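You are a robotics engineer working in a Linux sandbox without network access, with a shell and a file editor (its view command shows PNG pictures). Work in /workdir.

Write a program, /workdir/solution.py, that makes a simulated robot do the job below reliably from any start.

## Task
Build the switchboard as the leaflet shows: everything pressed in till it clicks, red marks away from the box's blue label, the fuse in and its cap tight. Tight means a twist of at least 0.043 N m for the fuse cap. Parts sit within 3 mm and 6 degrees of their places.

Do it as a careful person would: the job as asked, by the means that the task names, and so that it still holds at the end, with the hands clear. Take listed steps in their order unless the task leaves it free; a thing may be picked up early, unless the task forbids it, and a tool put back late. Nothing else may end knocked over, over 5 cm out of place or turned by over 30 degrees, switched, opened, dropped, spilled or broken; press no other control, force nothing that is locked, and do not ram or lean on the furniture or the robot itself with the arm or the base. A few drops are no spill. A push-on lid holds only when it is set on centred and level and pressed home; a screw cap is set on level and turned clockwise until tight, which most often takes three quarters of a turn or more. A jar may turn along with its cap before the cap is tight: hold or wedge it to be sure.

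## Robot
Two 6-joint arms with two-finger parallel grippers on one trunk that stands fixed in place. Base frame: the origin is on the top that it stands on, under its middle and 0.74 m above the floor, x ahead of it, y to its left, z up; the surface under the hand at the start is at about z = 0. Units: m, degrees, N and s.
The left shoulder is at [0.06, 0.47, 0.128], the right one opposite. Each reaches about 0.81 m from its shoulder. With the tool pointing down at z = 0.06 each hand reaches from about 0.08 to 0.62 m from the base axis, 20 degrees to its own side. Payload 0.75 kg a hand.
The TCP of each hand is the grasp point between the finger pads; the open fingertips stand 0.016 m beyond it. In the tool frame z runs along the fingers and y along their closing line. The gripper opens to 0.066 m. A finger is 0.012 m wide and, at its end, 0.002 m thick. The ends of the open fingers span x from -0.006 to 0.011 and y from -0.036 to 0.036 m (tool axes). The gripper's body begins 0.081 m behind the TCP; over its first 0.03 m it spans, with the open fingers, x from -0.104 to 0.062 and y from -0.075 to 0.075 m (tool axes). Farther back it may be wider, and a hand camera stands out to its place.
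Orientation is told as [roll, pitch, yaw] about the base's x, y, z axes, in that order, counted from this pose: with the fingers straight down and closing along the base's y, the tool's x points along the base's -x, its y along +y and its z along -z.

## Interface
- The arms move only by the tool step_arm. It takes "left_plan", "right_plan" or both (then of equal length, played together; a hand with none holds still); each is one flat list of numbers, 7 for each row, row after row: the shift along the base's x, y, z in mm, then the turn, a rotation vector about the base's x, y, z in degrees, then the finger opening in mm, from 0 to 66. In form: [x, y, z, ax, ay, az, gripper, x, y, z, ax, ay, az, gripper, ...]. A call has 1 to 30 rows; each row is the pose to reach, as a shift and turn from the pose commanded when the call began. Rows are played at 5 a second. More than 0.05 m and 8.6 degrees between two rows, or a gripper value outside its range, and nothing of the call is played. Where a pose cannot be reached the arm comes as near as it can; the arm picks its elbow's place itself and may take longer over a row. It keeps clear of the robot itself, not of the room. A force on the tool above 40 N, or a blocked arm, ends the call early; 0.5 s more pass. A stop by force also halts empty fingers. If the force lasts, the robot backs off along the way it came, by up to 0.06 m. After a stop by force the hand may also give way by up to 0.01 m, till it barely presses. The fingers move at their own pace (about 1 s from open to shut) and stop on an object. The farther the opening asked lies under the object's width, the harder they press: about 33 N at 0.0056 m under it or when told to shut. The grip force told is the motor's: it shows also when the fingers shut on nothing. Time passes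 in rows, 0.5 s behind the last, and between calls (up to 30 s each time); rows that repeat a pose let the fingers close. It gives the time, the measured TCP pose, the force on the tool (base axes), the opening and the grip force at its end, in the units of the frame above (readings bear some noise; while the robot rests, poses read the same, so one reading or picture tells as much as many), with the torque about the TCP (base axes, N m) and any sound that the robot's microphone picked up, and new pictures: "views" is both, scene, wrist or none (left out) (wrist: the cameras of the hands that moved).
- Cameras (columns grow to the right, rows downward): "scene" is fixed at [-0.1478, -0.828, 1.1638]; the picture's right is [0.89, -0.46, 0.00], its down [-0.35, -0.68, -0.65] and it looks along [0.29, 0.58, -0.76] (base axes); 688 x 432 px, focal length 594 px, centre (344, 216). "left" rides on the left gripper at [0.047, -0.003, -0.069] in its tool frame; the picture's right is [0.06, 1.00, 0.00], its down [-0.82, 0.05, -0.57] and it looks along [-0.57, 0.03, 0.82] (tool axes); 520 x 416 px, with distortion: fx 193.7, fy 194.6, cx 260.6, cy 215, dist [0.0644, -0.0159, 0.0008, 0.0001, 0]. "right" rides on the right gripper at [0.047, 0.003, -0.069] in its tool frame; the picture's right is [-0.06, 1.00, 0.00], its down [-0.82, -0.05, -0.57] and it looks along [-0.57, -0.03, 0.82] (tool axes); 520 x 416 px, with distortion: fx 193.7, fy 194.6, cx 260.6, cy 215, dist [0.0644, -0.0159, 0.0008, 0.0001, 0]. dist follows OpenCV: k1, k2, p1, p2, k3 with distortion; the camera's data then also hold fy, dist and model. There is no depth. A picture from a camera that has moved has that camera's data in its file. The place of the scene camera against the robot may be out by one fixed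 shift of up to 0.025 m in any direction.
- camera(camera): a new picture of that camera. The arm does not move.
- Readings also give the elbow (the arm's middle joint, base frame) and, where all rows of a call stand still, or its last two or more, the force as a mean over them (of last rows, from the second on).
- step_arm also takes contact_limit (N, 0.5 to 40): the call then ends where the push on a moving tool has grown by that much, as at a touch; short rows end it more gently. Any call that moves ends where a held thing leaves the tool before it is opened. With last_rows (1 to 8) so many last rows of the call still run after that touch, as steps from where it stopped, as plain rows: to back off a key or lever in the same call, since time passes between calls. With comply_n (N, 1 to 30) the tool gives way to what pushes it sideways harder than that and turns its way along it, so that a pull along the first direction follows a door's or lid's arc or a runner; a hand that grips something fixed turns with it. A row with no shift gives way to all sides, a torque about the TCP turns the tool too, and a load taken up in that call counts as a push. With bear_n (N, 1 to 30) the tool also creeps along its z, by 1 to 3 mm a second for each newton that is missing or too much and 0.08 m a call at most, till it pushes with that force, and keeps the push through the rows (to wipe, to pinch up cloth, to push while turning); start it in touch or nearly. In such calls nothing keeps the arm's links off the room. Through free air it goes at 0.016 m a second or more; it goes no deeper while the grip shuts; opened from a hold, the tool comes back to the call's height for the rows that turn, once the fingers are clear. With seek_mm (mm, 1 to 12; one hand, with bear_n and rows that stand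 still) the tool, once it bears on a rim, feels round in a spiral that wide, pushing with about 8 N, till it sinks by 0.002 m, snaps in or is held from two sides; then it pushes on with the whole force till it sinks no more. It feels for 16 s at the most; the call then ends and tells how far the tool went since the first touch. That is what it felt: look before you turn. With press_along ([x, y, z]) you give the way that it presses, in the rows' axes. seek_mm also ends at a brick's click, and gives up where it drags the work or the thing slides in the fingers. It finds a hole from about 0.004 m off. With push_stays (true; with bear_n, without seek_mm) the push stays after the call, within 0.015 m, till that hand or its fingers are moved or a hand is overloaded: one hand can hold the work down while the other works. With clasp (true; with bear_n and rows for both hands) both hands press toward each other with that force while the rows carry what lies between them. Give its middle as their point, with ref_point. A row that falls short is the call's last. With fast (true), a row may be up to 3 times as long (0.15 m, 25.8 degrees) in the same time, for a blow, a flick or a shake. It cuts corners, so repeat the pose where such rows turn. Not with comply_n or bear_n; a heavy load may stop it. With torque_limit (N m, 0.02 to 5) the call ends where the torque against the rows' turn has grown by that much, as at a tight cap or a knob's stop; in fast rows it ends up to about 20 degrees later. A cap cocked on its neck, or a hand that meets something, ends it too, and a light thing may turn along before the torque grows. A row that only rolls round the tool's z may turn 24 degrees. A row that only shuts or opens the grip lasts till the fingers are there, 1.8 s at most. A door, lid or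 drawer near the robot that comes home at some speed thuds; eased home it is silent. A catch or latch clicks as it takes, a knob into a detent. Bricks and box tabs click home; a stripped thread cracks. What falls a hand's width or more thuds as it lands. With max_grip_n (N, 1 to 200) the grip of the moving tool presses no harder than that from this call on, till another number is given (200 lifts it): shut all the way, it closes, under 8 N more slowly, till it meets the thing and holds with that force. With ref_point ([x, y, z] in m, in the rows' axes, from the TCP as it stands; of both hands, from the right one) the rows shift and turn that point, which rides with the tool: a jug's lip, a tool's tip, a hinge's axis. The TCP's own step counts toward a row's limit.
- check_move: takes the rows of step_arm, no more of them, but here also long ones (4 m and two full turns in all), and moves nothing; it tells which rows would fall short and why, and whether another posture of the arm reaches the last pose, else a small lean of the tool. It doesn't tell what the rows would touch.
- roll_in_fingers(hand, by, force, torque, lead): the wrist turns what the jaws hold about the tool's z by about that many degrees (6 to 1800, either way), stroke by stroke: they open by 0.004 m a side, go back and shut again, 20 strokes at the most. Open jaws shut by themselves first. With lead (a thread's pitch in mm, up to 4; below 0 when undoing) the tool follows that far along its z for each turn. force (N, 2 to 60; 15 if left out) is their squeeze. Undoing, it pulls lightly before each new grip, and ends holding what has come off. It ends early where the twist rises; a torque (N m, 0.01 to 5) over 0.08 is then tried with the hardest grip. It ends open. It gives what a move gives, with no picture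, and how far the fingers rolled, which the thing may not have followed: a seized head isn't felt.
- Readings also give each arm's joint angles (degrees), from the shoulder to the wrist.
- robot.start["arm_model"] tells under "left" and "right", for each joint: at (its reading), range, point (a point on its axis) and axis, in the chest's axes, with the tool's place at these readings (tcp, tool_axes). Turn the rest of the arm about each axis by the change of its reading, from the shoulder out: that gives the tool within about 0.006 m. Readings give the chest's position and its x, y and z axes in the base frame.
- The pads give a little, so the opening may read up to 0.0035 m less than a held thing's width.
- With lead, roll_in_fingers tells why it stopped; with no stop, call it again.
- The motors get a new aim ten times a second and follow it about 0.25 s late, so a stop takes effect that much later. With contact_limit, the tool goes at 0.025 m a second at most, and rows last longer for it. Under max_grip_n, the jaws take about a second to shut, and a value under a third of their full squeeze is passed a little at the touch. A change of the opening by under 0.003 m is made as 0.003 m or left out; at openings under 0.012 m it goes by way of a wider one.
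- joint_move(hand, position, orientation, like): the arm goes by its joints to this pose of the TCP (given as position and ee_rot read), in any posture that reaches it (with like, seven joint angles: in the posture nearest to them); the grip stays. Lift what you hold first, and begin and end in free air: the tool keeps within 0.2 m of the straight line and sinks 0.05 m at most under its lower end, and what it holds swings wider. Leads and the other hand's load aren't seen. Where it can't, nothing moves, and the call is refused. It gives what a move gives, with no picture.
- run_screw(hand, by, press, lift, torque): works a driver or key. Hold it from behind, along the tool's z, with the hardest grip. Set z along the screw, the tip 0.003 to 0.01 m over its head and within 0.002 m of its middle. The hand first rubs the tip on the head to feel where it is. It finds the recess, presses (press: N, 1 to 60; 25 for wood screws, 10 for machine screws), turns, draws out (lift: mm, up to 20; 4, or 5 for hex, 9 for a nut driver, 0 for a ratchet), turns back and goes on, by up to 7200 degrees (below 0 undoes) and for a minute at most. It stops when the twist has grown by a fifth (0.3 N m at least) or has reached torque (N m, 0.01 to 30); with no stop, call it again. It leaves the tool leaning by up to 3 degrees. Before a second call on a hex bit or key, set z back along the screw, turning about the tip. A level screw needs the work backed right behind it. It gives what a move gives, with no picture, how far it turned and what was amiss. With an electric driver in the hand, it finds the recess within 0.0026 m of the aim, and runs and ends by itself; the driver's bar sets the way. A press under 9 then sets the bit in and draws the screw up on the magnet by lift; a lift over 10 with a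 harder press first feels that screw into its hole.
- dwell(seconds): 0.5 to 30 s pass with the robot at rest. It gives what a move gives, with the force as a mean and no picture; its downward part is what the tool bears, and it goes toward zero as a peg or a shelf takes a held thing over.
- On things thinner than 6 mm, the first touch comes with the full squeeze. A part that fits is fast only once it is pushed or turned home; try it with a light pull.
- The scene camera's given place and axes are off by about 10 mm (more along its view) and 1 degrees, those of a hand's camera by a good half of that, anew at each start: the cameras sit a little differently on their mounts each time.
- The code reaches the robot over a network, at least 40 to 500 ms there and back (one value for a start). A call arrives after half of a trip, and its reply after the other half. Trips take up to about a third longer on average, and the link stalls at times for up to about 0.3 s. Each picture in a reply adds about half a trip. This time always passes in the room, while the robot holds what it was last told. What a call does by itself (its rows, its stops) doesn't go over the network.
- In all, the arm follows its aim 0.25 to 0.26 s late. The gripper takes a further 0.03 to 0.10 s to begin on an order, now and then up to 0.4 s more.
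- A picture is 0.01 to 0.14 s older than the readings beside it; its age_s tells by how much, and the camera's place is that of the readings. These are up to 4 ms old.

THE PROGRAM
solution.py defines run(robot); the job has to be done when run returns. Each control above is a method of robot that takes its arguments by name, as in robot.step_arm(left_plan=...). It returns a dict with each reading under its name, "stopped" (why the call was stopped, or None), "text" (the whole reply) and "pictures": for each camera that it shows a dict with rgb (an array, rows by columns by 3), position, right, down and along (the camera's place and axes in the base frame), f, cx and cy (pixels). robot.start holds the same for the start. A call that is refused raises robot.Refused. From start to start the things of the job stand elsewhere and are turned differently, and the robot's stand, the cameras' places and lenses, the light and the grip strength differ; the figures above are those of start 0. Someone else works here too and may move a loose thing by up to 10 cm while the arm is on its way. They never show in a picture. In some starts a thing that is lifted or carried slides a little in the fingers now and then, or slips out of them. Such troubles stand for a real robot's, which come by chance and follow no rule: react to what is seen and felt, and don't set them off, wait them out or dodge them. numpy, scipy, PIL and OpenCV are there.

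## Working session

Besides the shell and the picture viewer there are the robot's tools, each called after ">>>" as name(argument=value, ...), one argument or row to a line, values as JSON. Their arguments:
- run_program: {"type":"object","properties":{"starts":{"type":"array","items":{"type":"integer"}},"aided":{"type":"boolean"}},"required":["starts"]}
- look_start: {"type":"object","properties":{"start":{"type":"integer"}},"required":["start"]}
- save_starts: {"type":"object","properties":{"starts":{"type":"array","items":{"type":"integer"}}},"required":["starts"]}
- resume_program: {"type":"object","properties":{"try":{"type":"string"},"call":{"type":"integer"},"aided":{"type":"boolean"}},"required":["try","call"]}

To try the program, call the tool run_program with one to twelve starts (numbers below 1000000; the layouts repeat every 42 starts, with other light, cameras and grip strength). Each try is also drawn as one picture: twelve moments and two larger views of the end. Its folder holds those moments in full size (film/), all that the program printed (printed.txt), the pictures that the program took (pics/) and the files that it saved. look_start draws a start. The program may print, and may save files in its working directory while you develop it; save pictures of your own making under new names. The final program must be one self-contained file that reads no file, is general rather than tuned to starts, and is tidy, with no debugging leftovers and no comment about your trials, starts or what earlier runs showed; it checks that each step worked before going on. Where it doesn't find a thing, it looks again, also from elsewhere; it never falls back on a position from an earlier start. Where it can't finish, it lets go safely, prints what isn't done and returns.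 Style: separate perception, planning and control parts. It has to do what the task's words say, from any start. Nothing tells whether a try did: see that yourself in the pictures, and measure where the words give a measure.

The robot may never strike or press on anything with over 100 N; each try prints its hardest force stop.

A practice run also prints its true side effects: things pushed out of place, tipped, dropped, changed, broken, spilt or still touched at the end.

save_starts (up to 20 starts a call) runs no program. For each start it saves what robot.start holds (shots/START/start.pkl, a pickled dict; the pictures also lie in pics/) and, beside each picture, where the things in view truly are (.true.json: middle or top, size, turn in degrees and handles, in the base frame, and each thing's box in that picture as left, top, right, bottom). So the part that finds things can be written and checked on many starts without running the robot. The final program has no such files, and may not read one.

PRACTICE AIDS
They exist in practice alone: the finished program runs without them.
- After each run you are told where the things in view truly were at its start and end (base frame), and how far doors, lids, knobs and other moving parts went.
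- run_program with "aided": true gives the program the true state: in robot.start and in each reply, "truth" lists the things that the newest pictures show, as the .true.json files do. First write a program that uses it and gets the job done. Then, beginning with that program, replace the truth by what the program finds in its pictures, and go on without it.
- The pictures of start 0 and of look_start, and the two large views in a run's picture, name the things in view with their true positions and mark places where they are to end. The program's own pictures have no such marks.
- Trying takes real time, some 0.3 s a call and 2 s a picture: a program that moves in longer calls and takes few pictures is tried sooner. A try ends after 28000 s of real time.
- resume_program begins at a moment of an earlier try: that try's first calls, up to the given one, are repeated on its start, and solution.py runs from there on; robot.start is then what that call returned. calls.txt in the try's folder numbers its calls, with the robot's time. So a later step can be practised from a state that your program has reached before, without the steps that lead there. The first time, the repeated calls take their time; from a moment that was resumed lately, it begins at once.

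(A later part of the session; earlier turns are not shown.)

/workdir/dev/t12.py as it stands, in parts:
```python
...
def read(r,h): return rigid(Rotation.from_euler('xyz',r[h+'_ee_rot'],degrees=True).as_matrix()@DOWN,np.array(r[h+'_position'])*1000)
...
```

```bash
cd /workdir; cat > dev/t80.py <<'E'
import pickle,sys,glob,re,numpy as np
np.set_printoptions(precision=1,suppress=True,linewidth=220)
for d in sorted(glob.glob('/workdir/runs/04[2-4]_*')+glob.glob('/workdir/runs/057_*')):
    t=open(d+'/notes.txt').read().splitlines()
    out=[]
    for i,l in enumerate(t):
        if 'slipped' in l:
            n=int(re.match(r'\[(\d+)',l).group(1))
            g=[x for x in t[:i] if '  grip ' in x][-1]; ng=int(re.match(r'\[(\d+)',g).group(1))
            pl=[x for x in t[:i] if '  plan ' in x][-2:]
            h=[x for x in t[:i] if '  held ' in x][-1]
            out.append((l[-45:],n-ng,g[10:70],pl[-1][10:110]))
    if out:
        print(d[-12:])
        for o in out: print('   ',*o)
E
python dev/t80.py
```

```text
042_start303
     TROUBLE the frame slipped out of the fingers 3    grip [-0.48 -0.28  0.02] opening 57.40 58.60    plan frame 0.00 [('r', 1, 0, 0.0)] 1 1
042_start305
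     TROUBLE the frame slipped out of the fingers 4    grip [-0.16  0.25 -0.76] opening 57.50 58.60    plan frame 0.00 [('l', 1, 0, 0.0)] 1 1
     TROUBLE the frame slipped out of the fingers 1    grip [ 0.37 -0.38  1.15] opening 57.50 58.60    plan frame 10.03 [('l', 0, 7, 0.1), ('l', 1, 7, 0.4)] 2 2
042_start311
     TROUBLE the frame slipped out of the fingers 5    grip [ 0.24  0.93 -0.23] opening 57.40 58.60    plan frame 0.00 [('r', 1, 0, 0.0)] 1 1
     TROUBLE the frame slipped out of the fingers 5    grip [-0.62 -0.11  0.63] opening 57.40 58.60    plan frame 0.00 [('l', 1, 0, 0.0)] 1 1
043_start315
     TROUBLE the frame slipped out of the fingers 3    grip [-0.58  0.31 -0.31] opening 57.40 58.60    plan frame 0.13 [('r', 1, 0, 0.1)] 1 1
043_start323
     TROUBLE the frame slipped out of the fingers 6    grip [ 0.05 -0.35 -0.17] opening 57.50 58.60    plan frame 7.00 [('l', 2, 0, 0.0), ('r', 2, 0, 0.0), ('r', 1, 0, 0.0)] 2 3
044_start329
    UBLE the bell push slipped out of the fingers 4    grip [-0.2   0.26  0.4 ] opening 43.90 45.00    plan bell push 1.10 [('r', 1, 8, 0.4)] 1 1
     TROUBLE the frame slipped out of the fingers 5    grip [ 0.48  0.14 -0.3 ] opening 57.30 58.60    plan frame 7.00 [('l', 2, 0, 0.0), ('r', 2, 0, 0.0), ('r', 1, 0, 0.0)] 2 3
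     TROUBLE the frame slipped out of the fingers 3    grip [ 0.3  -0.15  0.47] opening 57.30 58.60    plan frame 0.00 [('r', 1, 0, 0.0)] 1 1
    ] TROUBLE the fuse slipped out of the fingers 3 ]   grip [0.39 0.64 0.36] opening 4.60 6 ]   plan fuse 0.00 [('r', 1, 0, 0.0)] 1 1
044_start331
    LE the pilot light slipped out of the fingers 8    grip [-0.18  0.46 -0.65] opening 43.90 45.00    plan pilot light 14.46 [('l', 6, 4, 0.0), ('l', 6, 32, 0.5), ('l', 2, 52, 1.5), ('l', 2, 0, 0.0),
044_start332
     TROUBLE the frame slipped out of the fingers 4    grip [-0.52 -0.47 -1.04] opening 57.50 58.60    plan frame 2.64 [('r', 1, 15, 2.6)] 1 1
044_start333
    TROUBLE the switch slipped out of the fingers 3   grip [1.25 0.17 0.13] opening 43.90 45.00   plan switch 0.01 [('r', 1, 0, 0.0)] 1 1
044_start334
     TROUBLE the frame slipped out of the fingers 4    grip [-0.33  0.34  0.47] opening 57.40 58.60    plan frame 0.00 [('l', 1, 0, 0.0)] 1 1
044_start337
    UBLE the bell push slipped out of the fingers 5    grip [-0.38 -0.25  0.26] opening 44.00 45.00    plan bell push 0.71 [('l', 1, 1, 0.0)] 1 1
057_start371
     TROUBLE the frame slipped out of the fingers 3    grip [ 1.41  0.2  -0.03] opening 57.40 58.60    plan frame 2.19 [('r', 1, 0, 2.2)] 1 1
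057_start378
     TROUBLE the frame slipped out of the fingers 3    grip [-0.64 -0.28  0.47] opening 57.40 58.60    plan frame 1.45 [('r', 1, 0, 1.5)] 1 1
```

```bash
cd /workdir; cat src/35_world.py
```

```text
# ======================================================================================================
# Perception: the map of the things, and the arms' errors
# ======================================================================================================

def spread(shifts, turns):
    """A covariance from standard deviations in mm and degrees."""
    return np.diag(np.r_[np.broadcast_to(shifts, 3), np.broadcast_to(turns, 3) * DEG] ** 2.0)


def turned(covariance, rotation):
    """A covariance in its parent's axes, told in those of a frame that is turned so."""
    both_parts = np.kron(np.eye(2), rotation[:3, :3].T)
    return both_parts @ covariance @ both_parts.T


# An arm's errors: its joints' zeros, the flex of joints 2 to 5, the pose of its base and that of its hand.
ARM_DOUBT = np.r_[np.array([1.2, 1.2, 1, 2.2, 2.2, 3, 0.12, 0.12, 0.4, 0.4]) * DEG,
                  5, 5, 4, np.full(3, 0.9 * DEG), 0.8, 0.5, 0.8, np.full(3, 0.3 * DEG)]
ARM_DRIFT = np.r_[np.array([0.01, 0.01, 0.01, 0.02, 0.02, 0.02]) * DEG, np.zeros(4), 0.05, 0.05, 0.05, np.zeros(9)]
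HAND_OFFSET = np.array([0.9, 0, 0.6, 0, -0.2 * DEG, 0])
PICTURE_NOISE = spread(0.15, 0.07)
SLIDE, TUMBLE = spread((4, 0.7, 4), (2, 10, 2)), spread((3, 3, 5), (10, 10, 6))
NUDGE = spread((1.5, 1.5, 0.2), (0.3, 0.3, 3))
SURE, MOST_VOTES = 60, 150


def ways_round(turns, height=None):
    """The ways in which a part fits its own outline: turned about its axis and, given its height, end for end."""
    ways = planar(0, 0, np.arange(turns) * 2 * np.pi / turns)
    return ways if height is None else np.concatenate([ways, ways @ rigid(turn(np.pi * Y), height * Z)])


# Kinds that share an outline, and the ways round in which they fit it.
LOOKALIKES = {kind: (kinds, ways) for kinds, ways in (
    (NARROW, ways_round(2)), (WIDE, ways_round(4)), (['knob'], ways_round(18, 16.1)), (['fuse cap'], ways_round(1, 17.8)),
    (['box'], ways_round(2)), (['frame'], ways_round(1)), (['fuse'], ways_round(1)), (['block'], ways_round(1))) for kind in kinds}
# What a patch of colour may be: its classes, its height, its least and greatest area, and the kinds.
CLUES = [((WHITE,), 22, 110, 4200, ('fuse holder', 'regulator')), ((WARM,), 10, 500, 3800, ('frame', 'block')),
         ((DARK, SLATE, RED), 12, 170, 1300, ('knob', 'fuse cap')), ((WHITE,), 4, 50, 330, ('fuse',))]


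class Thing:
    """A part. Its pose is told from its parent: the table (None), another thing, or a hand."""

    def __init__(self, kind, cells, fallen):
        self.kind, self.cells = kind, cells
        self.pose, self.parent, self.seen_in, self.best_fit, self.fallen = np.eye(4), None, None, 0.0, fallen
        self.kinds, self.ways = LOOKALIKES[kind]
        self.way, self.ever_fallen, self.failed_grips = 0, fallen, 0
        self.forget_votes()

    @property
    def shape(self):
        return SHAPES[self.kind]

    @property
    def kind_margin(self):
        best = np.sort(self.votes.max(1))
        return best[-1] - best[-2] if len(best) > 1 else np.inf

    @property
    def turn_margin(self):
        votes = self.votes[self.kinds.index(self.kind)]
        unlike = (self.ways[:, 2, 2] < 0) | (self.ways[:, 1, 1] < 0.2) & (self.shape.turns == 1)
        return votes[self.way] - votes[unlike].max(initial=-np.inf)

    @property
    def certainty(self):
        return min(self.kind_margin, self.turn_margin)

    def forget_votes(self):
        self.votes = np.zeros((len(self.kinds), 1)) - 1000 * (self.ways[:, 2, 2] < 0) * (not self.fallen)

    def ballot(self, view, seen, others):
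        """How far each kind and way round falls behind the best in one picture, where the thing is seen so."""
        support = variant_support(view, [(SHAPES[kind], seen @ way) for kind in self.kinds for way in self.ways], others)
        support -= support.max()
        return MOST_VOTES * np.tanh(support / MOST_VOTES).reshape(self.votes.shape)


class World:
    """One Kalman filter over the arms' errors and the things' poses, fed by the hand cameras."""

    def __init__(self):
        count = len(ARM_DOUBT)
        self.errors = {hand: np.r_[np.zeros(count - 6), HAND_OFFSET] for hand in HANDS}
        self.arm_cells = {hand: np.arange(count) + count * k for k, hand in enumerate(HANDS)}
        self.covariance = np.diag(np.tile(ARM_DOUBT, 2) ** 2)
        self.mounts, self.things, self.box = dict(CAMERA_MOUNT), [], None
        self.last_loss, self.riddles, self.fuse_in_block = None, [], True

    def hand_pose(self, hand, joints, errors=None):
        """Where the hand truly is at these joint readings."""
        errors = self.errors[hand] if errors is None else errors
        flex = np.zeros(errors.shape[:-1] + (6,))
        flex[..., 1:5] = errors[..., 6:10]
        pose = chain(hand, joints + errors[..., :6] + flex * gravity_load(hand, joints))[0]
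        return self._base(hand, errors) @ pose @ twist(errors[..., 16:])

    def joints_for(self, hand, poses):
        """The joint readings at which the hand is truly at these poses."""
        errors = self.errors[hand]
        joints = solve_joints(hand, inverse(self._base(hand, errors)) @ poses @ inverse(twist(errors[16:]))) - errors[:6]
        return joints - np.r_[0, errors[6:10], 0] * gravity_load(hand, joints)

    @staticmethod
    def _base(hand, errors):
        return shift(SHOULDER[hand]) @ twist(errors[..., 10:16]) @ shift(-SHOULDER[hand])

    def camera(self, view):
        return self.hand_pose(view.hand, view.joints) @ self.mounts[view.hand]

    def pose_of(self, thing):
        """The pose on the table of a thing that isn't held."""
        return thing.pose if thing.parent is None else self.pose_of(thing.parent) @ thing.pose

    def standing(self):
        return [thing for thing in self.things if thing.parent not in HANDS]

    def add(self, kind, pose, covariance=None, parent=None, fallen=False):
        taken = {thing.cells[0] for thing in self.things}
        first = next(cell for cell in itertools.count(2 * len(ARM_DOUBT), 6) if cell not in taken)
        self.covariance = np.pad(self.covariance, (0, max(0, first + 6 - len(self.covariance))))
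        thing = Thing(kind, np.arange(first, first + 6), fallen)
        self.things.append(thing)
        self.put(thing, pose, covariance, parent, fallen)
        return thing

    def put(self, thing, pose, covariance=None, parent=None, fallen=False):
        """Starts a thing's pose anew. The covariance is in the parent's axes; by default it lies on the table."""
        if covariance is None:
            covariance = spread((25, 25, 0.25), (0.4, 0.4, 25))
        thing.pose, thing.parent, thing.fallen = pose, parent, fallen
        self.covariance[thing.cells] = self.covariance[:, thing.cells] = 0
        self.loosen(thing, covariance)

    def loosen(self, thing, covariance):
        free = np.r_[np.ones(5), 1 if thing.shape.turns < 12 else 0.01]
        self.covariance[np.ix_(thing.cells, thing.cells)] += turned(covariance, thing.pose) * np.outer(free, free)

    def remove(self, thing):
        self.things = [other for other in self.things if thing not in (other, other.parent)]

    def lose(self, thing, place):
        self.remove(thing)
        self.last_loss = place * (1, 1, 0)

    def empty_blocks(self):
        """From now on, no fuse is supposed to stand in what looks like its block."""
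        self.fuse_in_block = False
        self.things = [thing for thing in self.things if thing.parent not in self.things or thing.parent.kind != 'block']

    def forget_certainty(self):
        """Keeps the estimates but not the trust in them, so that the first pictures can be weighed again."""
        self.covariance[:] = 0
        for cells in self.arm_cells.values():
            self.covariance[cells, cells] = ARM_DOUBT ** 2
        self.put(self.box, self.box.pose, spread((25, 25, 0.05), (0.03, 0.03, 10)))

    def in_camera(self, view, thing):
        if thing.parent == view.hand:
            return inverse(self.mounts[view.hand]) @ thing.pose
        return inverse(self.camera(view)) @ self.pose_of(thing)

    def scene(self, view, without=()):
        """The things and the robot's footings as (shape, pose in the camera's frame) pairs."""
        back = inverse(self.camera(view))
        return [(thing.shape, self.in_camera(view, thing) if thing.parent == view.hand else back @ self.pose_of(thing))
                for thing in self.things if thing not in without and thing.parent in (view.hand, None, *self.things)
                ] + [(shape, back @ pose) for shape, pose in FOOTINGS]

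    def _sensitivity(self, view, thing, seen):
        """How a thing's pose in the camera's frame goes with the filter's state, and the noise beside that."""
        slope = np.zeros((6, len(self.covariance)))
        slope[:, thing.cells] = np.eye(6)
        distance = norm(apply(seen, thing.shape.middle))
        blur, sight = distance / view.focal[0], unit(apply(seen, thing.shape.middle)) @ seen[:3, :3]
        noise = spread(0.05 + 0.15 * blur, (0.04 + 0.25 * blur) / thing.shape.radius / DEG)
        noise[:3, :3] += np.outer(sight, sight) * (0.25 * blur * distance / thing.shape.radius) ** 2
        if thing.parent not in HANDS:
            if thing.parent is not None:
                slope[:, thing.parent.cells] = adjoint(inverse(thing.pose))
            errors = self.errors[view.hand]
            nudged = self.hand_pose(view.hand, view.joints, errors + 1e-5 * np.eye(len(errors)))
            moves = untwist(inverse(self.hand_pose(view.hand, view.joints)) @ nudged).T / 1e-5
            lever = adjoint(inverse(self.mounts[view.hand] @ seen))
            slope[:, self.arm_cells[view.hand]] = -lever @ moves
            noise += lever @ PICTURE_NOISE @ lever.T
        return slope, noise

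    def doubt(self, view, thing):
        """The covariance of a thing's pose in the camera's frame."""
        slope, noise = self._sensitivity(view, thing, self.in_camera(view, thing))
        return slope @ self.covariance @ slope.T + 2 * noise

    def _correct(self, view, thing, fit):
        expected = self.in_camera(view, thing)
        slope, noise = self._sensitivity(view, thing, expected)
        shared = self.covariance @ slope.T
        gain = np.linalg.inv(np.eye(6) + fit.information @ (slope @ shared + noise))
        change = shared @ gain @ (fit.information @ untwist(inverse(expected) @ fit.pose) + fit.pull)
        self.covariance -= shared @ gain @ fit.information @ shared.T
        self.covariance = (self.covariance + self.covariance.T) / 2
        for hand, cells in self.arm_cells.items():
            self.errors[hand] = self.errors[hand] + change[cells]
        for other in self.things:
            other.pose = other.pose @ twist(change[other.cells])
        thing.seen_in, thing.best_fit = view, max(thing.best_fit, fit.score)

    def _vote(self, view, thing, fit, others):
        """Weighs the kinds and ways round that a thing may have. Where it takes over another, it tells the turn."""
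        if thing.certainty > 3 * MOST_VOTES:
            return None
        thing.votes += thing.ballot(view, fit.pose, others)
        if thing.votes.max() < thing.votes[thing.kinds.index(thing.kind), thing.way] + 0.5:
            return None
        kind, thing.way = np.unravel_index(thing.votes.argmax(), thing.votes.shape)
        spin = thing.ways[thing.way]
        thing.kind, thing.pose, thing.ways = thing.kinds[kind], thing.pose @ spin, inverse(spin) @ thing.ways
        change = adjoint(inverse(spin))
        self.covariance[thing.cells] = change @ self.covariance[thing.cells]
        self.covariance[:, thing.cells] = self.covariance[:, thing.cells] @ change.T
        return spin

    def measure(self, view, thing, guess=None, search=None):
        """Fits a thing where it is expected, or at a guess. Where that holds, the filter learns from it."""
        others, up = self.scene(view, [thing]), self.camera(view)[2, :3]
        if guess is None:
            guess = self.in_camera(view, thing)
        fit = EdgeFit(view, thing.shape, guess, self.doubt(view, thing) if search is None else search, others, up)
        if fit.score > 0.3:
            spin = self._vote(view, thing, fit, others) if thing.parent is None else None
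            if spin is not None:
                nearby = turned(spread(1, (1, 1, 8 if thing.kind == 'knob' else 1)), np.eye(3))
                fit = EdgeFit(view, thing.shape, fit.pose @ spin, nearby, others, up)
        likeness = Likeness(view, thing.shape, fit.pose, others)
        found = (fit.score > 0.45 and likeness.inside > 0.12 and fit.score + likeness.inside / 2 > 0.8
                 and fit.length > (12 if thing.kind == 'fuse' else 25))
        note('   measure', thing.kind, found, 'score', fit.score, 'len', int(fit.length), 'in', likeness.inside, 'shown', likeness.shown, 'd', untwist(inverse(self.in_camera(view, thing)) @ fit.pose) / [1, 1, 1, DEG, DEG, DEG]) if VERBOSE or not found else 0  #D
        if found:
            askew = mark_angle(view, fit.pose, thing.parent in HANDS) if thing.kind == 'knob' else None
            if askew is not None:
                note('   mark', askew / DEG, untwist(inverse(self.in_camera(view, thing)) @ fit.pose)[5] / DEG + askew / DEG)  #D
                fit.turn_by(askew)
            self._correct(view, thing, fit)
        return found

    def face_is_right(self, part):
        """Whether the last picture of a part in the box bears out its kind and the side of its mark."""
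        view = part.seen_in
        votes = part.ballot(view, self.in_camera(view, part), self.scene(view, [part]))
        note('  face', part.kind, votes.round().tolist(), part.way)  #D
        return votes[part.kinds.index(part.kind), part.way] > -SURE

    def measure_contents(self, view):
        """Measures the parts in the box that are in view. Tells whether most are where they should be."""
        parts = [part for part in self.things if part.parent is self.box
                 and Likeness(view, part.shape, self.in_camera(view, part), self.scene(view, [part])).shown > 0.2]
        return sum(self.measure(view, part) for part in parts) > max(len(parts) / 2, 1)

    def track(self, view, thing):
        """Measures a held part, which may have slid, or a fallen one, which may lie tilted.

        It is taken to do so only where that fits the picture clearly better, which a fuse on the table is too small to show.
        """
        self.loosen(thing, spread(0.1, 0.1))
        if thing.kind == 'fuse' and thing.fallen:
            return self.measure(view, thing)
        guess, others, up = self.in_camera(view, thing), self.scene(view, [thing]), self.camera(view)[2, :3]
        play, known = TUMBLE if thing.fallen else SLIDE, self.doubt(view, thing)
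        still, *moved = (EdgeFit(view, thing.shape, guess, known + scale * turned(play, thing.pose), others, up)
                         for scale in (0, 0.1, 1))
        best = max(moved, key=lambda fit: fit.score)
        if best.score < 0.72 or best.score < still.score + 0.08 + 0.4 * (1 - best.score):
< truncated lines 275-280 >
...iew):
        view.hide_fingers(self.mounts[view.hand])
        cells = self.arm_cells[view.hand]
        self.covariance[cells, cells] += ARM_DRIFT ** 2

    def sweep(self, view, reach=420, lost=None):
        """Checks all loose things in a picture, drops those that are gone and adds those that are new.

        Parts like a lost kind may rest in any way.
        """
        doubted = []
        for thing in sorted(self.things, key=lambda thing: -thing.shape.radius):
            if thing.parent is not None or thing not in self.things:
                continue
            seen = self.in_camera(view, thing)
            if norm(seen[:3, 3]) > reach + 2 * thing.shape.radius or apply(seen, thing.shape.corners)[:, 2].max() < 50:
                continue
            likeness = Likeness(view, thing.shape, seen, self.scene(view, [thing]))
            if likeness.shown < {'box': 0.06, 'frame': 0.25}.get(thing.kind, 0.7):
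                continue
            if (self.track if thing.fallen else self.measure)(view, thing) or thing is self.box:
                continue
            if likeness.bare > 0.75:
                note('  gone', thing.kind, thing.pose[:3, 3])  #D
                self.lose(thing, thing.pose[:3, 3])
                continue
            self.loosen(thing, NUDGE)
            if likeness.inside < 0.6 or not self.measure(view, thing):
                doubted.append(thing)
        self.discover(view, doubted, reach, lost)

    def unexplained(self, view, without=()):
        """The pixels' classes, with -1 where a known thing or a finger shows."""
        mask = np.zeros(view.labels.shape, np.uint8)
        for shape, pose in self.scene(view, without)[:-len(FOOTINGS)]:
            for corners in shape.solids:
                corners = apply(pose, corners)
                if corners[:, 2].min() > 10:
                    cv2.fillConvexPoly(mask, cv2.convexHull(np.rint(view.project(corners)).astype(np.int32)), 1)
        return np.where((cv2.dilate(mask, np.ones((5, 5), np.uint8)) > 0) | view.hidden, -1, view.labels)

    def patches(self, view, labels, classes, height, reach):
        """The patches of these classes on the table: each one's middle, area, share of table round it, and
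        whether it is cut off by a finger or the picture's edge."""
        camera, out_of_sight = self.camera(view), np.pad(view.hidden[2:-2, 2:-2], 2, constant_values=True)
        mask = cv2.morphologyEx(np.isin(labels, classes).astype(np.uint8), cv2.MORPH_OPEN, np.ones((2, 2), np.uint8))
        numbers = ndimage.label(mask)[0]
        for number, area in enumerate(ndimage.find_objects(numbers), 1):
            area = tuple(slice(max(part.start - 6, 0), part.stop + 6) for part in area)
            patch = numbers[area] == number
            if patch.sum() < 25:
                continue
            rays = view.rays(np.argwhere(patch)[:, ::-1] + (area[1].start, area[0].start)) @ camera[:3, :3].T
            depth = (camera[2, 3] - height) / np.maximum(-rays[:, 2], 0.05)
            middle = np.average(camera[:3, 3] + rays * depth[:, None], axis=0, weights=depth ** 3)
            ring = labels[area][ndimage.binary_dilation(patch, iterations=5) & ~patch]
            cut = out_of_sight[area][ndimage.binary_dilation(patch, iterations=2)].sum() > 8
            distance = norm(middle - camera[:3, 3])
            if distance < min(reach, 2.2 * (camera[2, 3] - height)) and -90 < middle[0] < 740:
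                yield middle, (depth ** 3).sum() / (camera[2, 3] - height) / view.focal.prod(), np.mean(ring <= TABLE), cut

    def discover(self, view, doubted, reach, lost):
        labels = self.unexplained(view, doubted)
        fallen = [*(LOOKALIKES[lost][0] if lost else ()), *(kind for thing in doubted if thing.ever_fallen for kind in thing.kinds)]
        for classes, height, least, most, kinds in CLUES[:None if lost == 'fuse' else -1]:
            for seed, area, free, cut in list(self.patches(view, labels, classes, height, reach)):
                room = min(norm(seed[:2] - base) - radius for base, radius in FEET)
                if not least < area < most or free < 0.25 or room < 0:
                    continue
                self.riddles += [seed] if room > 15 else []
                if cut and 'frame' not in kinds or 'fuse' in kinds:
                    continue
                camera = self.camera(view)
                options = [match_template(view, labels, camera, SHAPES[kind], rest, seed, 8 + SHAPES[kind].radius / 2)
                           + (kind,) for kind in kinds for rest in likely_rests(kind, kind in fallen)]
                options.sort(key=lambda option: -option[0])
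                for worth, pose, kind in options[:2]:
                    if worth > max(0.5 * least, 0.75 * options[0][0]) and self._adopt(view, kind, pose, doubted, kind in fallen):
                        labels = self.unexplained(view, doubted)
                        break

    def _adopt(self, view, kind, pose, doubted, fallen):
        """Takes a guessed thing into the map if its edges and colours bear it out."""
        camera, shape, others = self.camera(view), SHAPES[kind], self.scene(view, doubted)
        search = turned(spread((2.5, 2.5, 1.5), (0.7, 0.7, 170 / shape.radius)), pose)
        fit = EdgeFit(view, shape, inverse(camera) @ pose, search, others, camera[2, :3])
        likeness = Likeness(view, shape, fit.pose, others)
        middle = apply(camera @ fit.pose, shape.middle)
        clashes = [thing for thing in self.standing() if thing.kind != 'frame' != kind
                   and thing.shape.distance(apply(inverse(self.pose_of(thing)), middle)) < 0.4 * min(shape.high - shape.low)
                   or thing.kind == 'frame' == kind and norm(self.pose_of(thing)[:3, 3] - middle) < 40]
        good = (fit.score > 0.5 and likeness.inside > 0.55 and fit.score + likeness.inside > 1.3
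                and likeness.around > 0.6 and likeness.shown > (0.55 if kind == 'frame' else 0.85))
        note('  adopt?', kind, good, middle.round(), 'score', fit.score, 'in', likeness.inside, 'around', likeness.around, 'shown', likeness.shown, len(clashes)) if VERBOSE or good else 0  #D
        if not good or any(thing not in doubted for thing in clashes):
            return False
        for thing in clashes:
            self.remove(thing)
        thing = self.add(kind, pose, fallen=fallen)
        if not self.measure(view, thing, fit.pose, search / 4):
            self.remove(thing)
            return False
        if kind == 'block' and self.fuse_in_block:
            self.add('fuse', FUSE_IN_BLOCK, spread(0.5, 1.5), thing)
        return True

    def gaps_about(self, place, cell=2.0):
        """A function that tells how far points near a place are from the table and the things; below zero inside them."""
        corner, size = place * (1, 1, 0) - (170, 170, 5), np.array([171, 171, 56])
        points = lattice(*map(np.arange, size)) * cell + corner
        solid = points[:, 2] < 0
        for shape, pose in [(thing.shape, self.pose_of(thing)) for thing in self.standing()] + FOOTINGS:
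            if norm(pose[:2, 3] - place[:2]) < 200 + shape.radius:
                local = apply(inverse(pose), points)
                near = np.flatnonzero(((local > shape.low) & (local < shape.high)).all(1))
                solid[near] |= shape.gap(local[near]) < 0
        solid = solid.reshape(size)
        gaps = cell * np.where(solid, 0.5 - ndimage.distance_transform_edt(solid), ndimage.distance_transform_edt(~solid) - 0.5)
        return lambda some: gaps[tuple(np.moveaxis(np.clip(np.rint((some - corner) / cell).astype(int), 0, size - 1), -1, 0))]

    def guess_fallen(self, views, kind, place, over_table):
        """The best pose for a part that lies anyhow near a place, on or against other things, or None."""
        fallen_case(self, views, (kind, place))  #D
        shape, gaps, random = SHAPES[kind], self.gaps_about(place), np.random.default_rng(0)
        places = random.uniform((-130, -130, 0), (130, 130, 95), (400000, 3)) + place * (1, 1, 0)
        places = places[(gaps(places) > 0) & (gaps(places) < min(1.5 * shape.radius, 40)) & over_table(places)]
        if len(views) < 3 or len(places) < 1000:
            return None
        backdrops = [Backdrop(view, self.camera(view), self.scene(view), over_table) for view in views]
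        poses, worths = fit_to_backdrops(backdrops, shape, places, gaps, random)
        if kind in ('knob', 'fuse cap'):
            level = np.concatenate([shape.rests[:1], planar(0, 0, np.arange(0, 180, 22.5) * DEG) @ shape.rests[1]])
            level = rigid(level[:, :3, :3], apply(poses[worths.argmax()], shape.middle)) @ shift(-shape.middle)
            poses, worths = np.concatenate([poses, level]), np.r_[worths, np.full(len(level), worths.max())]
        search = spread(1, 50 / shape.radius)
        edges = np.mean([[EdgeFit(view, shape, inverse(self.camera(view)) @ pose, search, self.scene(view), self.camera(view)[2, :3]).score
                          for pose in poses] for view in views[-5:]], 0)
        best = np.argmax(edges + np.minimum(worths, 1) / 3)
        note('  FALLEN?', kind, len(views), worths[best], edges[best], 'middle', apply(poses[best], shape.middle), 'tilt', np.arccos(poses[best, 2, 2]) / DEG)  #D
        return poses[best] if worths[best] > 0.05 and edges[best] > 0.35 else None

    def add_fallen(self, kind, pose, views):
        """Takes a fallen part into the map if most of these pictures bear it out."""
        if SHAPES[kind].turns == 12:
            pose = pose @ planar(0, 0, heading(-pose[2, :3]))
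        if kind == 'frame' and pose[2, 2] < 0:
            pose = pose @ FRAME_OVER
        thing = self.add(kind, pose, spread(0.7, 3) if kind == 'fuse' else spread(1.5, 100 / SHAPES[kind].radius), fallen=True)
        if sum(self.track(view, thing) for view in views) <= len(views) / 2 or thing.best_fit < 0.75:
            self.remove(thing)

    def open_riddles(self):
        """The places where patches were seen that no known thing explains, those seen most often first."""
        seeds, places = np.reshape(self.riddles, (-1, 3)), []
        for thing in self.standing():
            seeds = seeds[thing.shape.distance(apply(inverse(self.pose_of(thing)), seeds)) > 12]
        while len(seeds):
            near = norm(seeds[:, None] - seeds) < 20
            group = near[near.sum(1).argmax()]
            places.append(seeds[group].mean(0))
            seeds = seeds[norm(seeds - places[-1]) > 45]
        return places

    def refind_box(self, view):
        """Looks for the box, with all that is in it, round where it was."""
        parts = [thing for thing in self.things if self.box in (thing, thing.parent)]
        camera, before = self.camera(view), self.box.pose
        shape = Shape([(paint, apply(inverse(before) @ self.pose_of(part), corners)) for part in parts
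                       for paint, corners in zip(part.shape.paints, part.shape.solids)], [], spacing=3.0)
        labels = np.where(view.hidden, -1, view.labels)
        pose = match_template(view, labels, camera, shape, np.eye(4), before[:3, 3], 110)[1]
        pose = pose @ planar(0, 0, np.pi * (pose[:3, 0] @ before[:3, 0] < 0))
        fit = EdgeFit(view, shape, inverse(camera) @ pose, spread((5, 5, 3), (1, 1, 3)), [], camera[2, :3])
        note('  refind', fit.score, mm(inverse(before) @ pose))  #D
        if fit.score < 0.55:
            return False
        self.put(self.box, pose, spread((15, 15, 0.05), (0.03, 0.03, 8)))
        for thing in self.things:
            if thing.parent is None and thing is not self.box and self.box.shape.distance(apply(inverse(pose), thing.pose[:3, 3])) < 5:
                self.remove(thing)
        return self.measure(view, self.box, fit.pose, spread(1, 0.5))

    def find_box(self, view):
        """The best fit of the box to the greatest patch of its plate's colour, as (worth, pose), or None."""
        labels = np.where(view.hidden, -1, view.labels)
        patches = [patch for patch in self.patches(view, labels, (SLATE,), PLATE_TOP, 600)
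                   if 4000 < patch[1] < 35000 and 60 < patch[0][0] < 600]
        if patches:
            seed = max(patches, key=lambda patch: patch[1])[0]
            return match_template(view, labels, self.camera(view), SHAPES['box'], np.eye(4), seed, 50)

    def fix_box(self, view, pose):
        """Fits the box from a rough pose in this picture. Neighbouring fits are tried, as its slots repeat."""
        camera, shape = self.camera(view), SHAPES['box']
        others = self.scene(view, [thing for thing in self.things if self.box in (thing, thing.parent)])
        search = spread((5, 5, 8), (3, 3, 3))
        fits = [EdgeFit(view, shape, inverse(camera) @ pose @ planar(x, 0, yaw), search, others, camera[2, :3])
                for x, yaw in ((0, 0), (-12, 0), (12, 0), (0, np.pi))[:3 if self.box else 4]]
        best = max(fits, key=lambda fit: fit.score)
        note('  fix_box', [round(float(f.score), 2) for f in fits])  #D
        if best.score < 0.55:
            return False
        if self.box is None:
            flat = camera @ best.pose
            self.box = self.add('box', planar(*flat[:2, 3], heading(flat[:, 0])), spread((40, 40, 0.05), (0.03, 0.03, 15)))
        return self.measure(view, self.box, best.pose, spread(1, 0.5))


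FEET = [(np.zeros(2), 55)] + [(SHOULDER[hand][:2], 100) for hand in HANDS]


def likely_rests(kind, fallen):
    """The ways of resting that look different: those in which parts are laid out, or all."""
    rests = SHAPES[kind].rests
    if len(rests) == 6:
        return [rests[k] for k in ((0, 1, 3, 5) if fallen else (0, 1) if kind in NARROW else (0,))]
    return rests[:2 if fallen else 1]


def learn_world(world, views):
    """Finds the box, learns the arms' errors from it, and then maps the other things."""
    for view in views:
        world.prepare(view)
    guesses = [(*guess, view) for view in views for guess in [world.find_box(view)] if guess]
    guesses.sort(key=lambda guess: -guess[0])
    good = []
    for worth, pose, view in guesses:
        if world.box is not None:
            if sum(other.hand == view.hand for other in good) > 1:
                pose = world.box.pose
            else:
                pose = world.find_box(view)[1]
                pose = pose @ planar(0, 0, np.pi * (pose[:3, 0] @ world.box.pose[:3, 0] < 0))
                if norm(pose[:3, 3] - world.box.pose[:3, 3]) > 110 or pose[:3, 0] @ world.box.pose[:3, 0] < 0.9:
                    continue
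        if worth > 6000 and world.fix_box(view, pose):
            good.append(view)
    if {view.hand for view in good} != set(HANDS):
        return False
    seen = [world.in_camera(view, world.box) for view in good]
    world.forget_certainty()
    for view, guess in zip(good, seen):
        world.measure(view, world.box, guess, spread(2, 1))
    return True
```

```bash
cd /workdir; sed -n 272,282p src/35_world.py; for d in runs/04[2-4]_* runs/057_*; do echo "$(basename $d) frameslips $(grep -c 'frame slipped' $d/notes.txt) other $(grep 'slipped' $d/notes.txt | grep -vc frame) slid $(grep -ci 'slid' $d/notes.txt)"; done | awk '$3+$5+$7>0'
```

```text
                         for scale in (0, 0.1, 1))
        best = max(moved, key=lambda fit: fit.score)
        if best.score < 0.72 or best.score < still.score + 0.08 + 0.4 * (1 - best.score):
            return self.measure(view, thing)
        note('   SLID', thing.kind, thing.fallen, still.score, best.score, mm(inverse(guess) @ best.pose))  #D
        self.loosen(thing, play)
        return self.measure(view, thing, best.pose, turned(play, thing.pose) / 25)

    def prepare(self, view):
        view.hide_fingers(self.mounts[view.hand])
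        cells = self.arm_cells[view.hand]
042_start300 frameslips 0 other 0 slid 1
042_start301 frameslips 0 other 0 slid 1
042_start303 frameslips 1 other 0 slid 2
042_start305 frameslips 2 other 0 slid 2
042_start307 frameslips 0 other 0 slid 3
042_start309 frameslips 0 other 0 slid 1
042_start311 frameslips 2 other 0 slid 0
043_start312 frameslips 0 other 0 slid 1
043_start314 frameslips 0 other 0 slid 1
043_start315 frameslips 1 other 0 slid 6
043_start316 frameslips 0 other 0 slid 2
043_start317 frameslips 0 other 0 slid 2
043_start319 frameslips 0 other 0 slid 1
043_start320 frameslips 0 other 0 slid 4
043_start322 frameslips 0 other 0 slid 2
043_start323 frameslips 1 other 0 slid 4
044_start327 frameslips 0 other 0 slid 4
044_start328 frameslips 0 other 0 slid 5
044_start329 frameslips 2 other 2 slid 2
044_start330 frameslips 0 other 0 slid 1
044_start331 frameslips 0 other 1 slid 3
044_start332 frameslips 1 other 0 slid 7
044_start333 frameslips 0 other 1 slid 2
044_start334 frameslips 1 other 0 slid 4
044_start335 frameslips 0 other 0 slid 2
044_start336 frameslips 0 other 0 slid 3
044_start337 frameslips 0 other 1 slid 3
044_start338 frameslips 0 other 0 slid 5
057_start370 frameslips 0 other 0 slid 1
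057_start371 frameslips 1 other 0 slid 3
057_start374 frameslips 0 other 0 slid 1
057_start377 frameslips 0 other 0 slid 3
057_start378 frameslips 1 other 0 slid 1
057_start379 frameslips 0 other 0 slid 3
057_start381 frameslips 0 other 0 slid 2
```

```bash
cd /workdir; grep -h "SLID" runs/04[2-4]_*/notes.txt runs/057_*/notes.txt | grep False | cut -c1-130 | awk '{$1="";$2="";print}' | sort | head -90
```

```text
  SLID bell push False 0.21 0.74 [ 0.5 -0.01 -3.03 0.2 -1.31 0.06]
  SLID bell push False 0.21 0.97 [-2.25 0.35 -2.76 0.87 3.02 -0.83]
  SLID bell push False 0.24 0.78 [ 0.28 -0.4 -3.48 -0.36 -3. 0.09]
  SLID bell push False 0.61 0.96 [-2.48 0.06 -0.5 0.34 3.77 -0.14]
  SLID bell push False 0.72 0.87 [ 1.24 0.16 0.87 -0.49 2.66 1.36]
  SLID bell push False 0.84 0.97 [-1.7 0.12 0.71 0.08 3.15 0.05]
  SLID frame False 0.01 1.00 [ -2.56 -1.12 -11.49 -1.7 13.43 -0.85]
  SLID frame False 0.46 1.00 [-0.61 -0.23 -3.88 0.37 4.26 -0.33]
  SLID frame False 0.47 1.00 [ 0.34 0.03 0.31 0.08 -3.51 -0.09]
  SLID frame False 0.47 1.00 [-0.26 -0. 0.26 0. 3.27 -0. ]
  SLID frame False 0.47 1.00 [-0.54 -0.01 -3.53 -0.3 3.46 -0.02]
  SLID frame False 0.63 1.00 [-1.19 -0.51 -7.89 -0.75 8.31 -0.51]
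  SLID frame False 0.69 1.00 [-0.16 -0.17 -1.73 0.29 1.7 -0.22]
  SLID fuse False 0.57 0.76 [ 0.57 0.18 -0.55 0.68 -0.27 0.02]
  SLID fuse cap False 0.79 0.92 [ 0.04 -0.19 -0.39 0.58 0.4 0.42]
  SLID fuse holder False 0.08 0.90 [ 0.06 -0.08 -3.87 -0.49 0.14 -0.01]
  SLID fuse holder False 0.10 0.89 [ 0.1 0.04 -4.29 0.03 0.04 -0.06]
  SLID fuse holder False 0.16 0.96 [ 0.17 0.03 -2.28 0.03 0.14 0.07]
  SLID fuse holder False 0.18 0.83 [ 2.59 -0.27 -6.14 -0.64 -3.72 -0.4 ]
  SLID fuse holder False 0.24 0.99 [ 2.21 -0.26 -2.95 -0.56 -4.16 0.15]
  SLID fuse holder False 0.25 0.96 [ 0.48 -0.12 -2.21 -0.35 -0.56 0.02]
  SLID fuse holder False 0.51 1.00 [ 2.85 0.01 -2.11 0.07 -3.2 -0.16]
  SLID fuse holder False 0.55 0.76 [-1.7 -0.65 1.19 0.09 -3.29 0.05]
  SLID fuse holder False 0.79 0.94 [ 1.01 0.06 -0.89 0.54 -3.09 -0.05]
  SLID fuse holder False 0.81 0.93 [-0.74 -0.19 0.7 -0.66 1.03 -0.24]
  SLID fuse holder False 0.90 1.00 [ 2.4 -0.02 -0. -0.01 -3.43 0.19]
  SLID knob False 0.62 0.85 [ 0.08 0.11 -0.19 2.42 -3.37 4.69]
  SLID knob False 0.77 0.95 [ 0.04 0.09 -0.33 2.81 0.7 -0.07]
  SLID knob False 0.82 1.00 [ 0.11 0.03 -0.93 -1.77 3.7 -0.34]
  SLID knob False 0.83 0.95 [ 0.07 0.01 -0.34 1.93 0.88 -0.69]
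  SLID knob False 0.85 0.97 [ 0.09 -0.11 0. -1.26 -0.89 0.55]
  SLID knob False 0.86 0.96 [ 0.03 -0.04 -0.78 -0.45 -3.91 0.06]
  SLID knob False 0.89 0.98 [ 0.08 -0.28 -0.43 0.89 0.13 -1.19]
  SLID knob False 0.90 1.00 [-0.01 0.1 -0.11 1.43 1.2 0.93]
  SLID knob False 0.91 1.00 [ 0.2 -0.28 -0.15 -3.1 -1.8 1.47]
  SLID knob False 0.91 1.00 [-0.14 -0.17 -1.27 1.61 -2.03 -0.33]
  SLID knob False 0.92 1.00 [ 0.08 -0.12 -0.18 -0.21 -0.01 0.97]
  SLID pilot light False 0.18 0.92 [ 0.01 0.13 -3.5 0.22 -0.06 -0.06]
  SLID pilot light False 0.26 0.85 [ 0.49 -0.46 -3.03 -0.89 -1.96 0.69]
  SLID pilot light False 0.31 1.00 [ 1.16 -0.28 -1.97 -0.53 -0.38 0.17]
  SLID pilot light False 0.43 0.96 [-0.49 -0.15 -6.32 -0.32 1.19 0.11]
  SLID pilot light False 0.56 0.84 [-5.21 -0.24 -2.33 -0.23 11.52 -0.22]
  SLID pilot light False 0.64 0.80 [ 2.87 -0.24 -0.78 -0.35 -4.54 0.5 ]
  SLID pilot light False 0.68 0.90 [-7.41 1.87 -2.43 -0.79 12.08 0.87]
  SLID pilot light False 0.76 0.89 [ 0.56 -0.02 -0.53 -0.14 1.41 0.4 ]
  SLID pilot light False 0.77 0.91 [-0.93 -0.04 -0.75 -0.12 3.27 0.09]
  SLID pilot light False 0.79 0.93 [ 0.19 0.15 -0.07 0.4 0.43 0.18]
  SLID pilot light False 0.79 0.98 [-0.34 0.08 -0.32 0.03 0.69 0.1 ]
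  SLID pilot light False 0.80 1.00 [ 0.26 0.06 -0.1 0.17 0.34 0.41]
  SLID pilot light False 0.85 1.00 [ 0.63 0.03 -0.66 0.19 -1.79 0.12]
  SLID pilot light False 0.87 1.00 [ 1.22 0.02 -1.05 0.14 -3.64 0.16]
  SLID regulator False 0.04 0.79 [ 0.34 -0.22 -6.45 -0.29 -0.41 -0.2 ]
  SLID regulator False 0.24 0.85 [ 0.64 -0.27 -5.73 -0.44 -1.32 -0.38]
  SLID socket False 0.02 0.80 [ 0.31 -0.07 -3.79 -0.04 -0.59 -0.02]
  SLID socket False 0.03 0.83 [-0.15 -0.21 -6.23 -0.3 -0.27 -0.34]
  SLID socket False 0.32 0.79 [ 0.12 0.08 -3.87 0.11 -0.06 -0.06]
  SLID socket False 0.32 0.85 [ 0.32 0.5 -4.63 1.01 -0.51 -0.34]
  SLID socket False 0.34 0.83 [-0.29 -0.02 -4.18 0.13 0.69 0.15]
  SLID socket False 0.42 0.88 [-0.49 -0.36 -4.1 -0.65 -0.56 0.09]
  SLID socket False 0.44 0.74 [ 0.25 -0.08 -2.5 -0.11 -0.36 -0.09]
  SLID socket False 0.50 0.80 [ 0.3 -0.04 -3.3 -0.12 -0.27 0.15]
  SLID socket False 0.66 0.95 [-0.47 4.8 -0.35 9.72 1.11 -0.31]
  SLID socket False 0.86 0.98 [-0.01 0.02 -0.13 -0.02 -0.43 -0.11]
  SLID switch False 0.03 0.83 [ 0.49 0. -4.6 -0.03 -1.13 0.26]
  SLID switch False 0.06 0.93 [ 0.19 -0.09 -4.06 -0.22 -0.84 0.13]
  SLID switch False 0.06 0.94 [ 0.45 -0.09 -3.69 -0.12 -1.3 0.08]
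  SLID switch False 0.08 0.91 [ 0.41 0.07 -4.85 0.11 -1.38 0.14]
  SLID switch False 0.10 0.93 [ 0.64 -0.28 -5.01 -0.61 -1.49 -0.1 ]
  SLID switch False 0.22 1.00 [-1.39 0.11 0.58 0.53 -0.27 -0.35]
  SLID switch False 0.29 0.92 [-2.13 0.3 -2.22 0.72 3.69 -0.1 ]
  SLID switch False 0.31 0.96 [-0.01 0.31 -2.55 0.71 0.55 -0.03]
  SLID switch False 0.33 0.97 [-0.05 -0.08 -5.22 -0.21 0.19 -0.22]
  SLID switch False 0.35 0.96 [ 3.63 -0.42 -2.25 -1.73 -2.75 0.47]
  SLID switch False 0.38 0.95 [-0.28 0.06 -4.62 -0.04 0.37 -0.33]
  SLID switch False 0.40 0.87 [ 0.04 -2.46 0.21 1.03 -0.44 1.19]
  SLID switch False 0.49 0.92 [ 2.93 0.03 -1.5 -0.58 -1.33 -0.1 ]
  SLID switch False 0.60 1.00 [ 0.12 2.29 -3.24 2.53 -0.14 0.36]
  SLID switch False 0.60 1.00 [-0.28 -0.21 2.25 0.8 0.08 -0.03]
  SLID switch False 0.61 0.97 [-2.6 0.47 -0.25 0.98 4.22 -0.35]
  SLID switch False 0.65 0.93 [-1.83 -0.12 -2.64 0.07 2.97 0.04]
  SLID switch False 0.67 0.91 [ 1.02 0.41 -1.76 -0.51 -0.22 0.04]
  SLID switch False 0.68 1.00 [-1.87 -0.05 0.05 -0.09 3. -0.32]
  SLID switch False 0.69 0.87 [-1.05 -0.35 1.28 -0.12 1.22 -0.14]
  SLID switch False 0.81 1.00 [-0.33 0.23 -1.21 0.07 0.01 0.21]
  SLID switch False 0.85 0.95 [-0.8 -0.08 1.24 0.15 0.8 0.15]
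  SLID switch False 0.91 1.00 [ 0.2 -0.03 0.24 0.07 0.4 -0.03]
```

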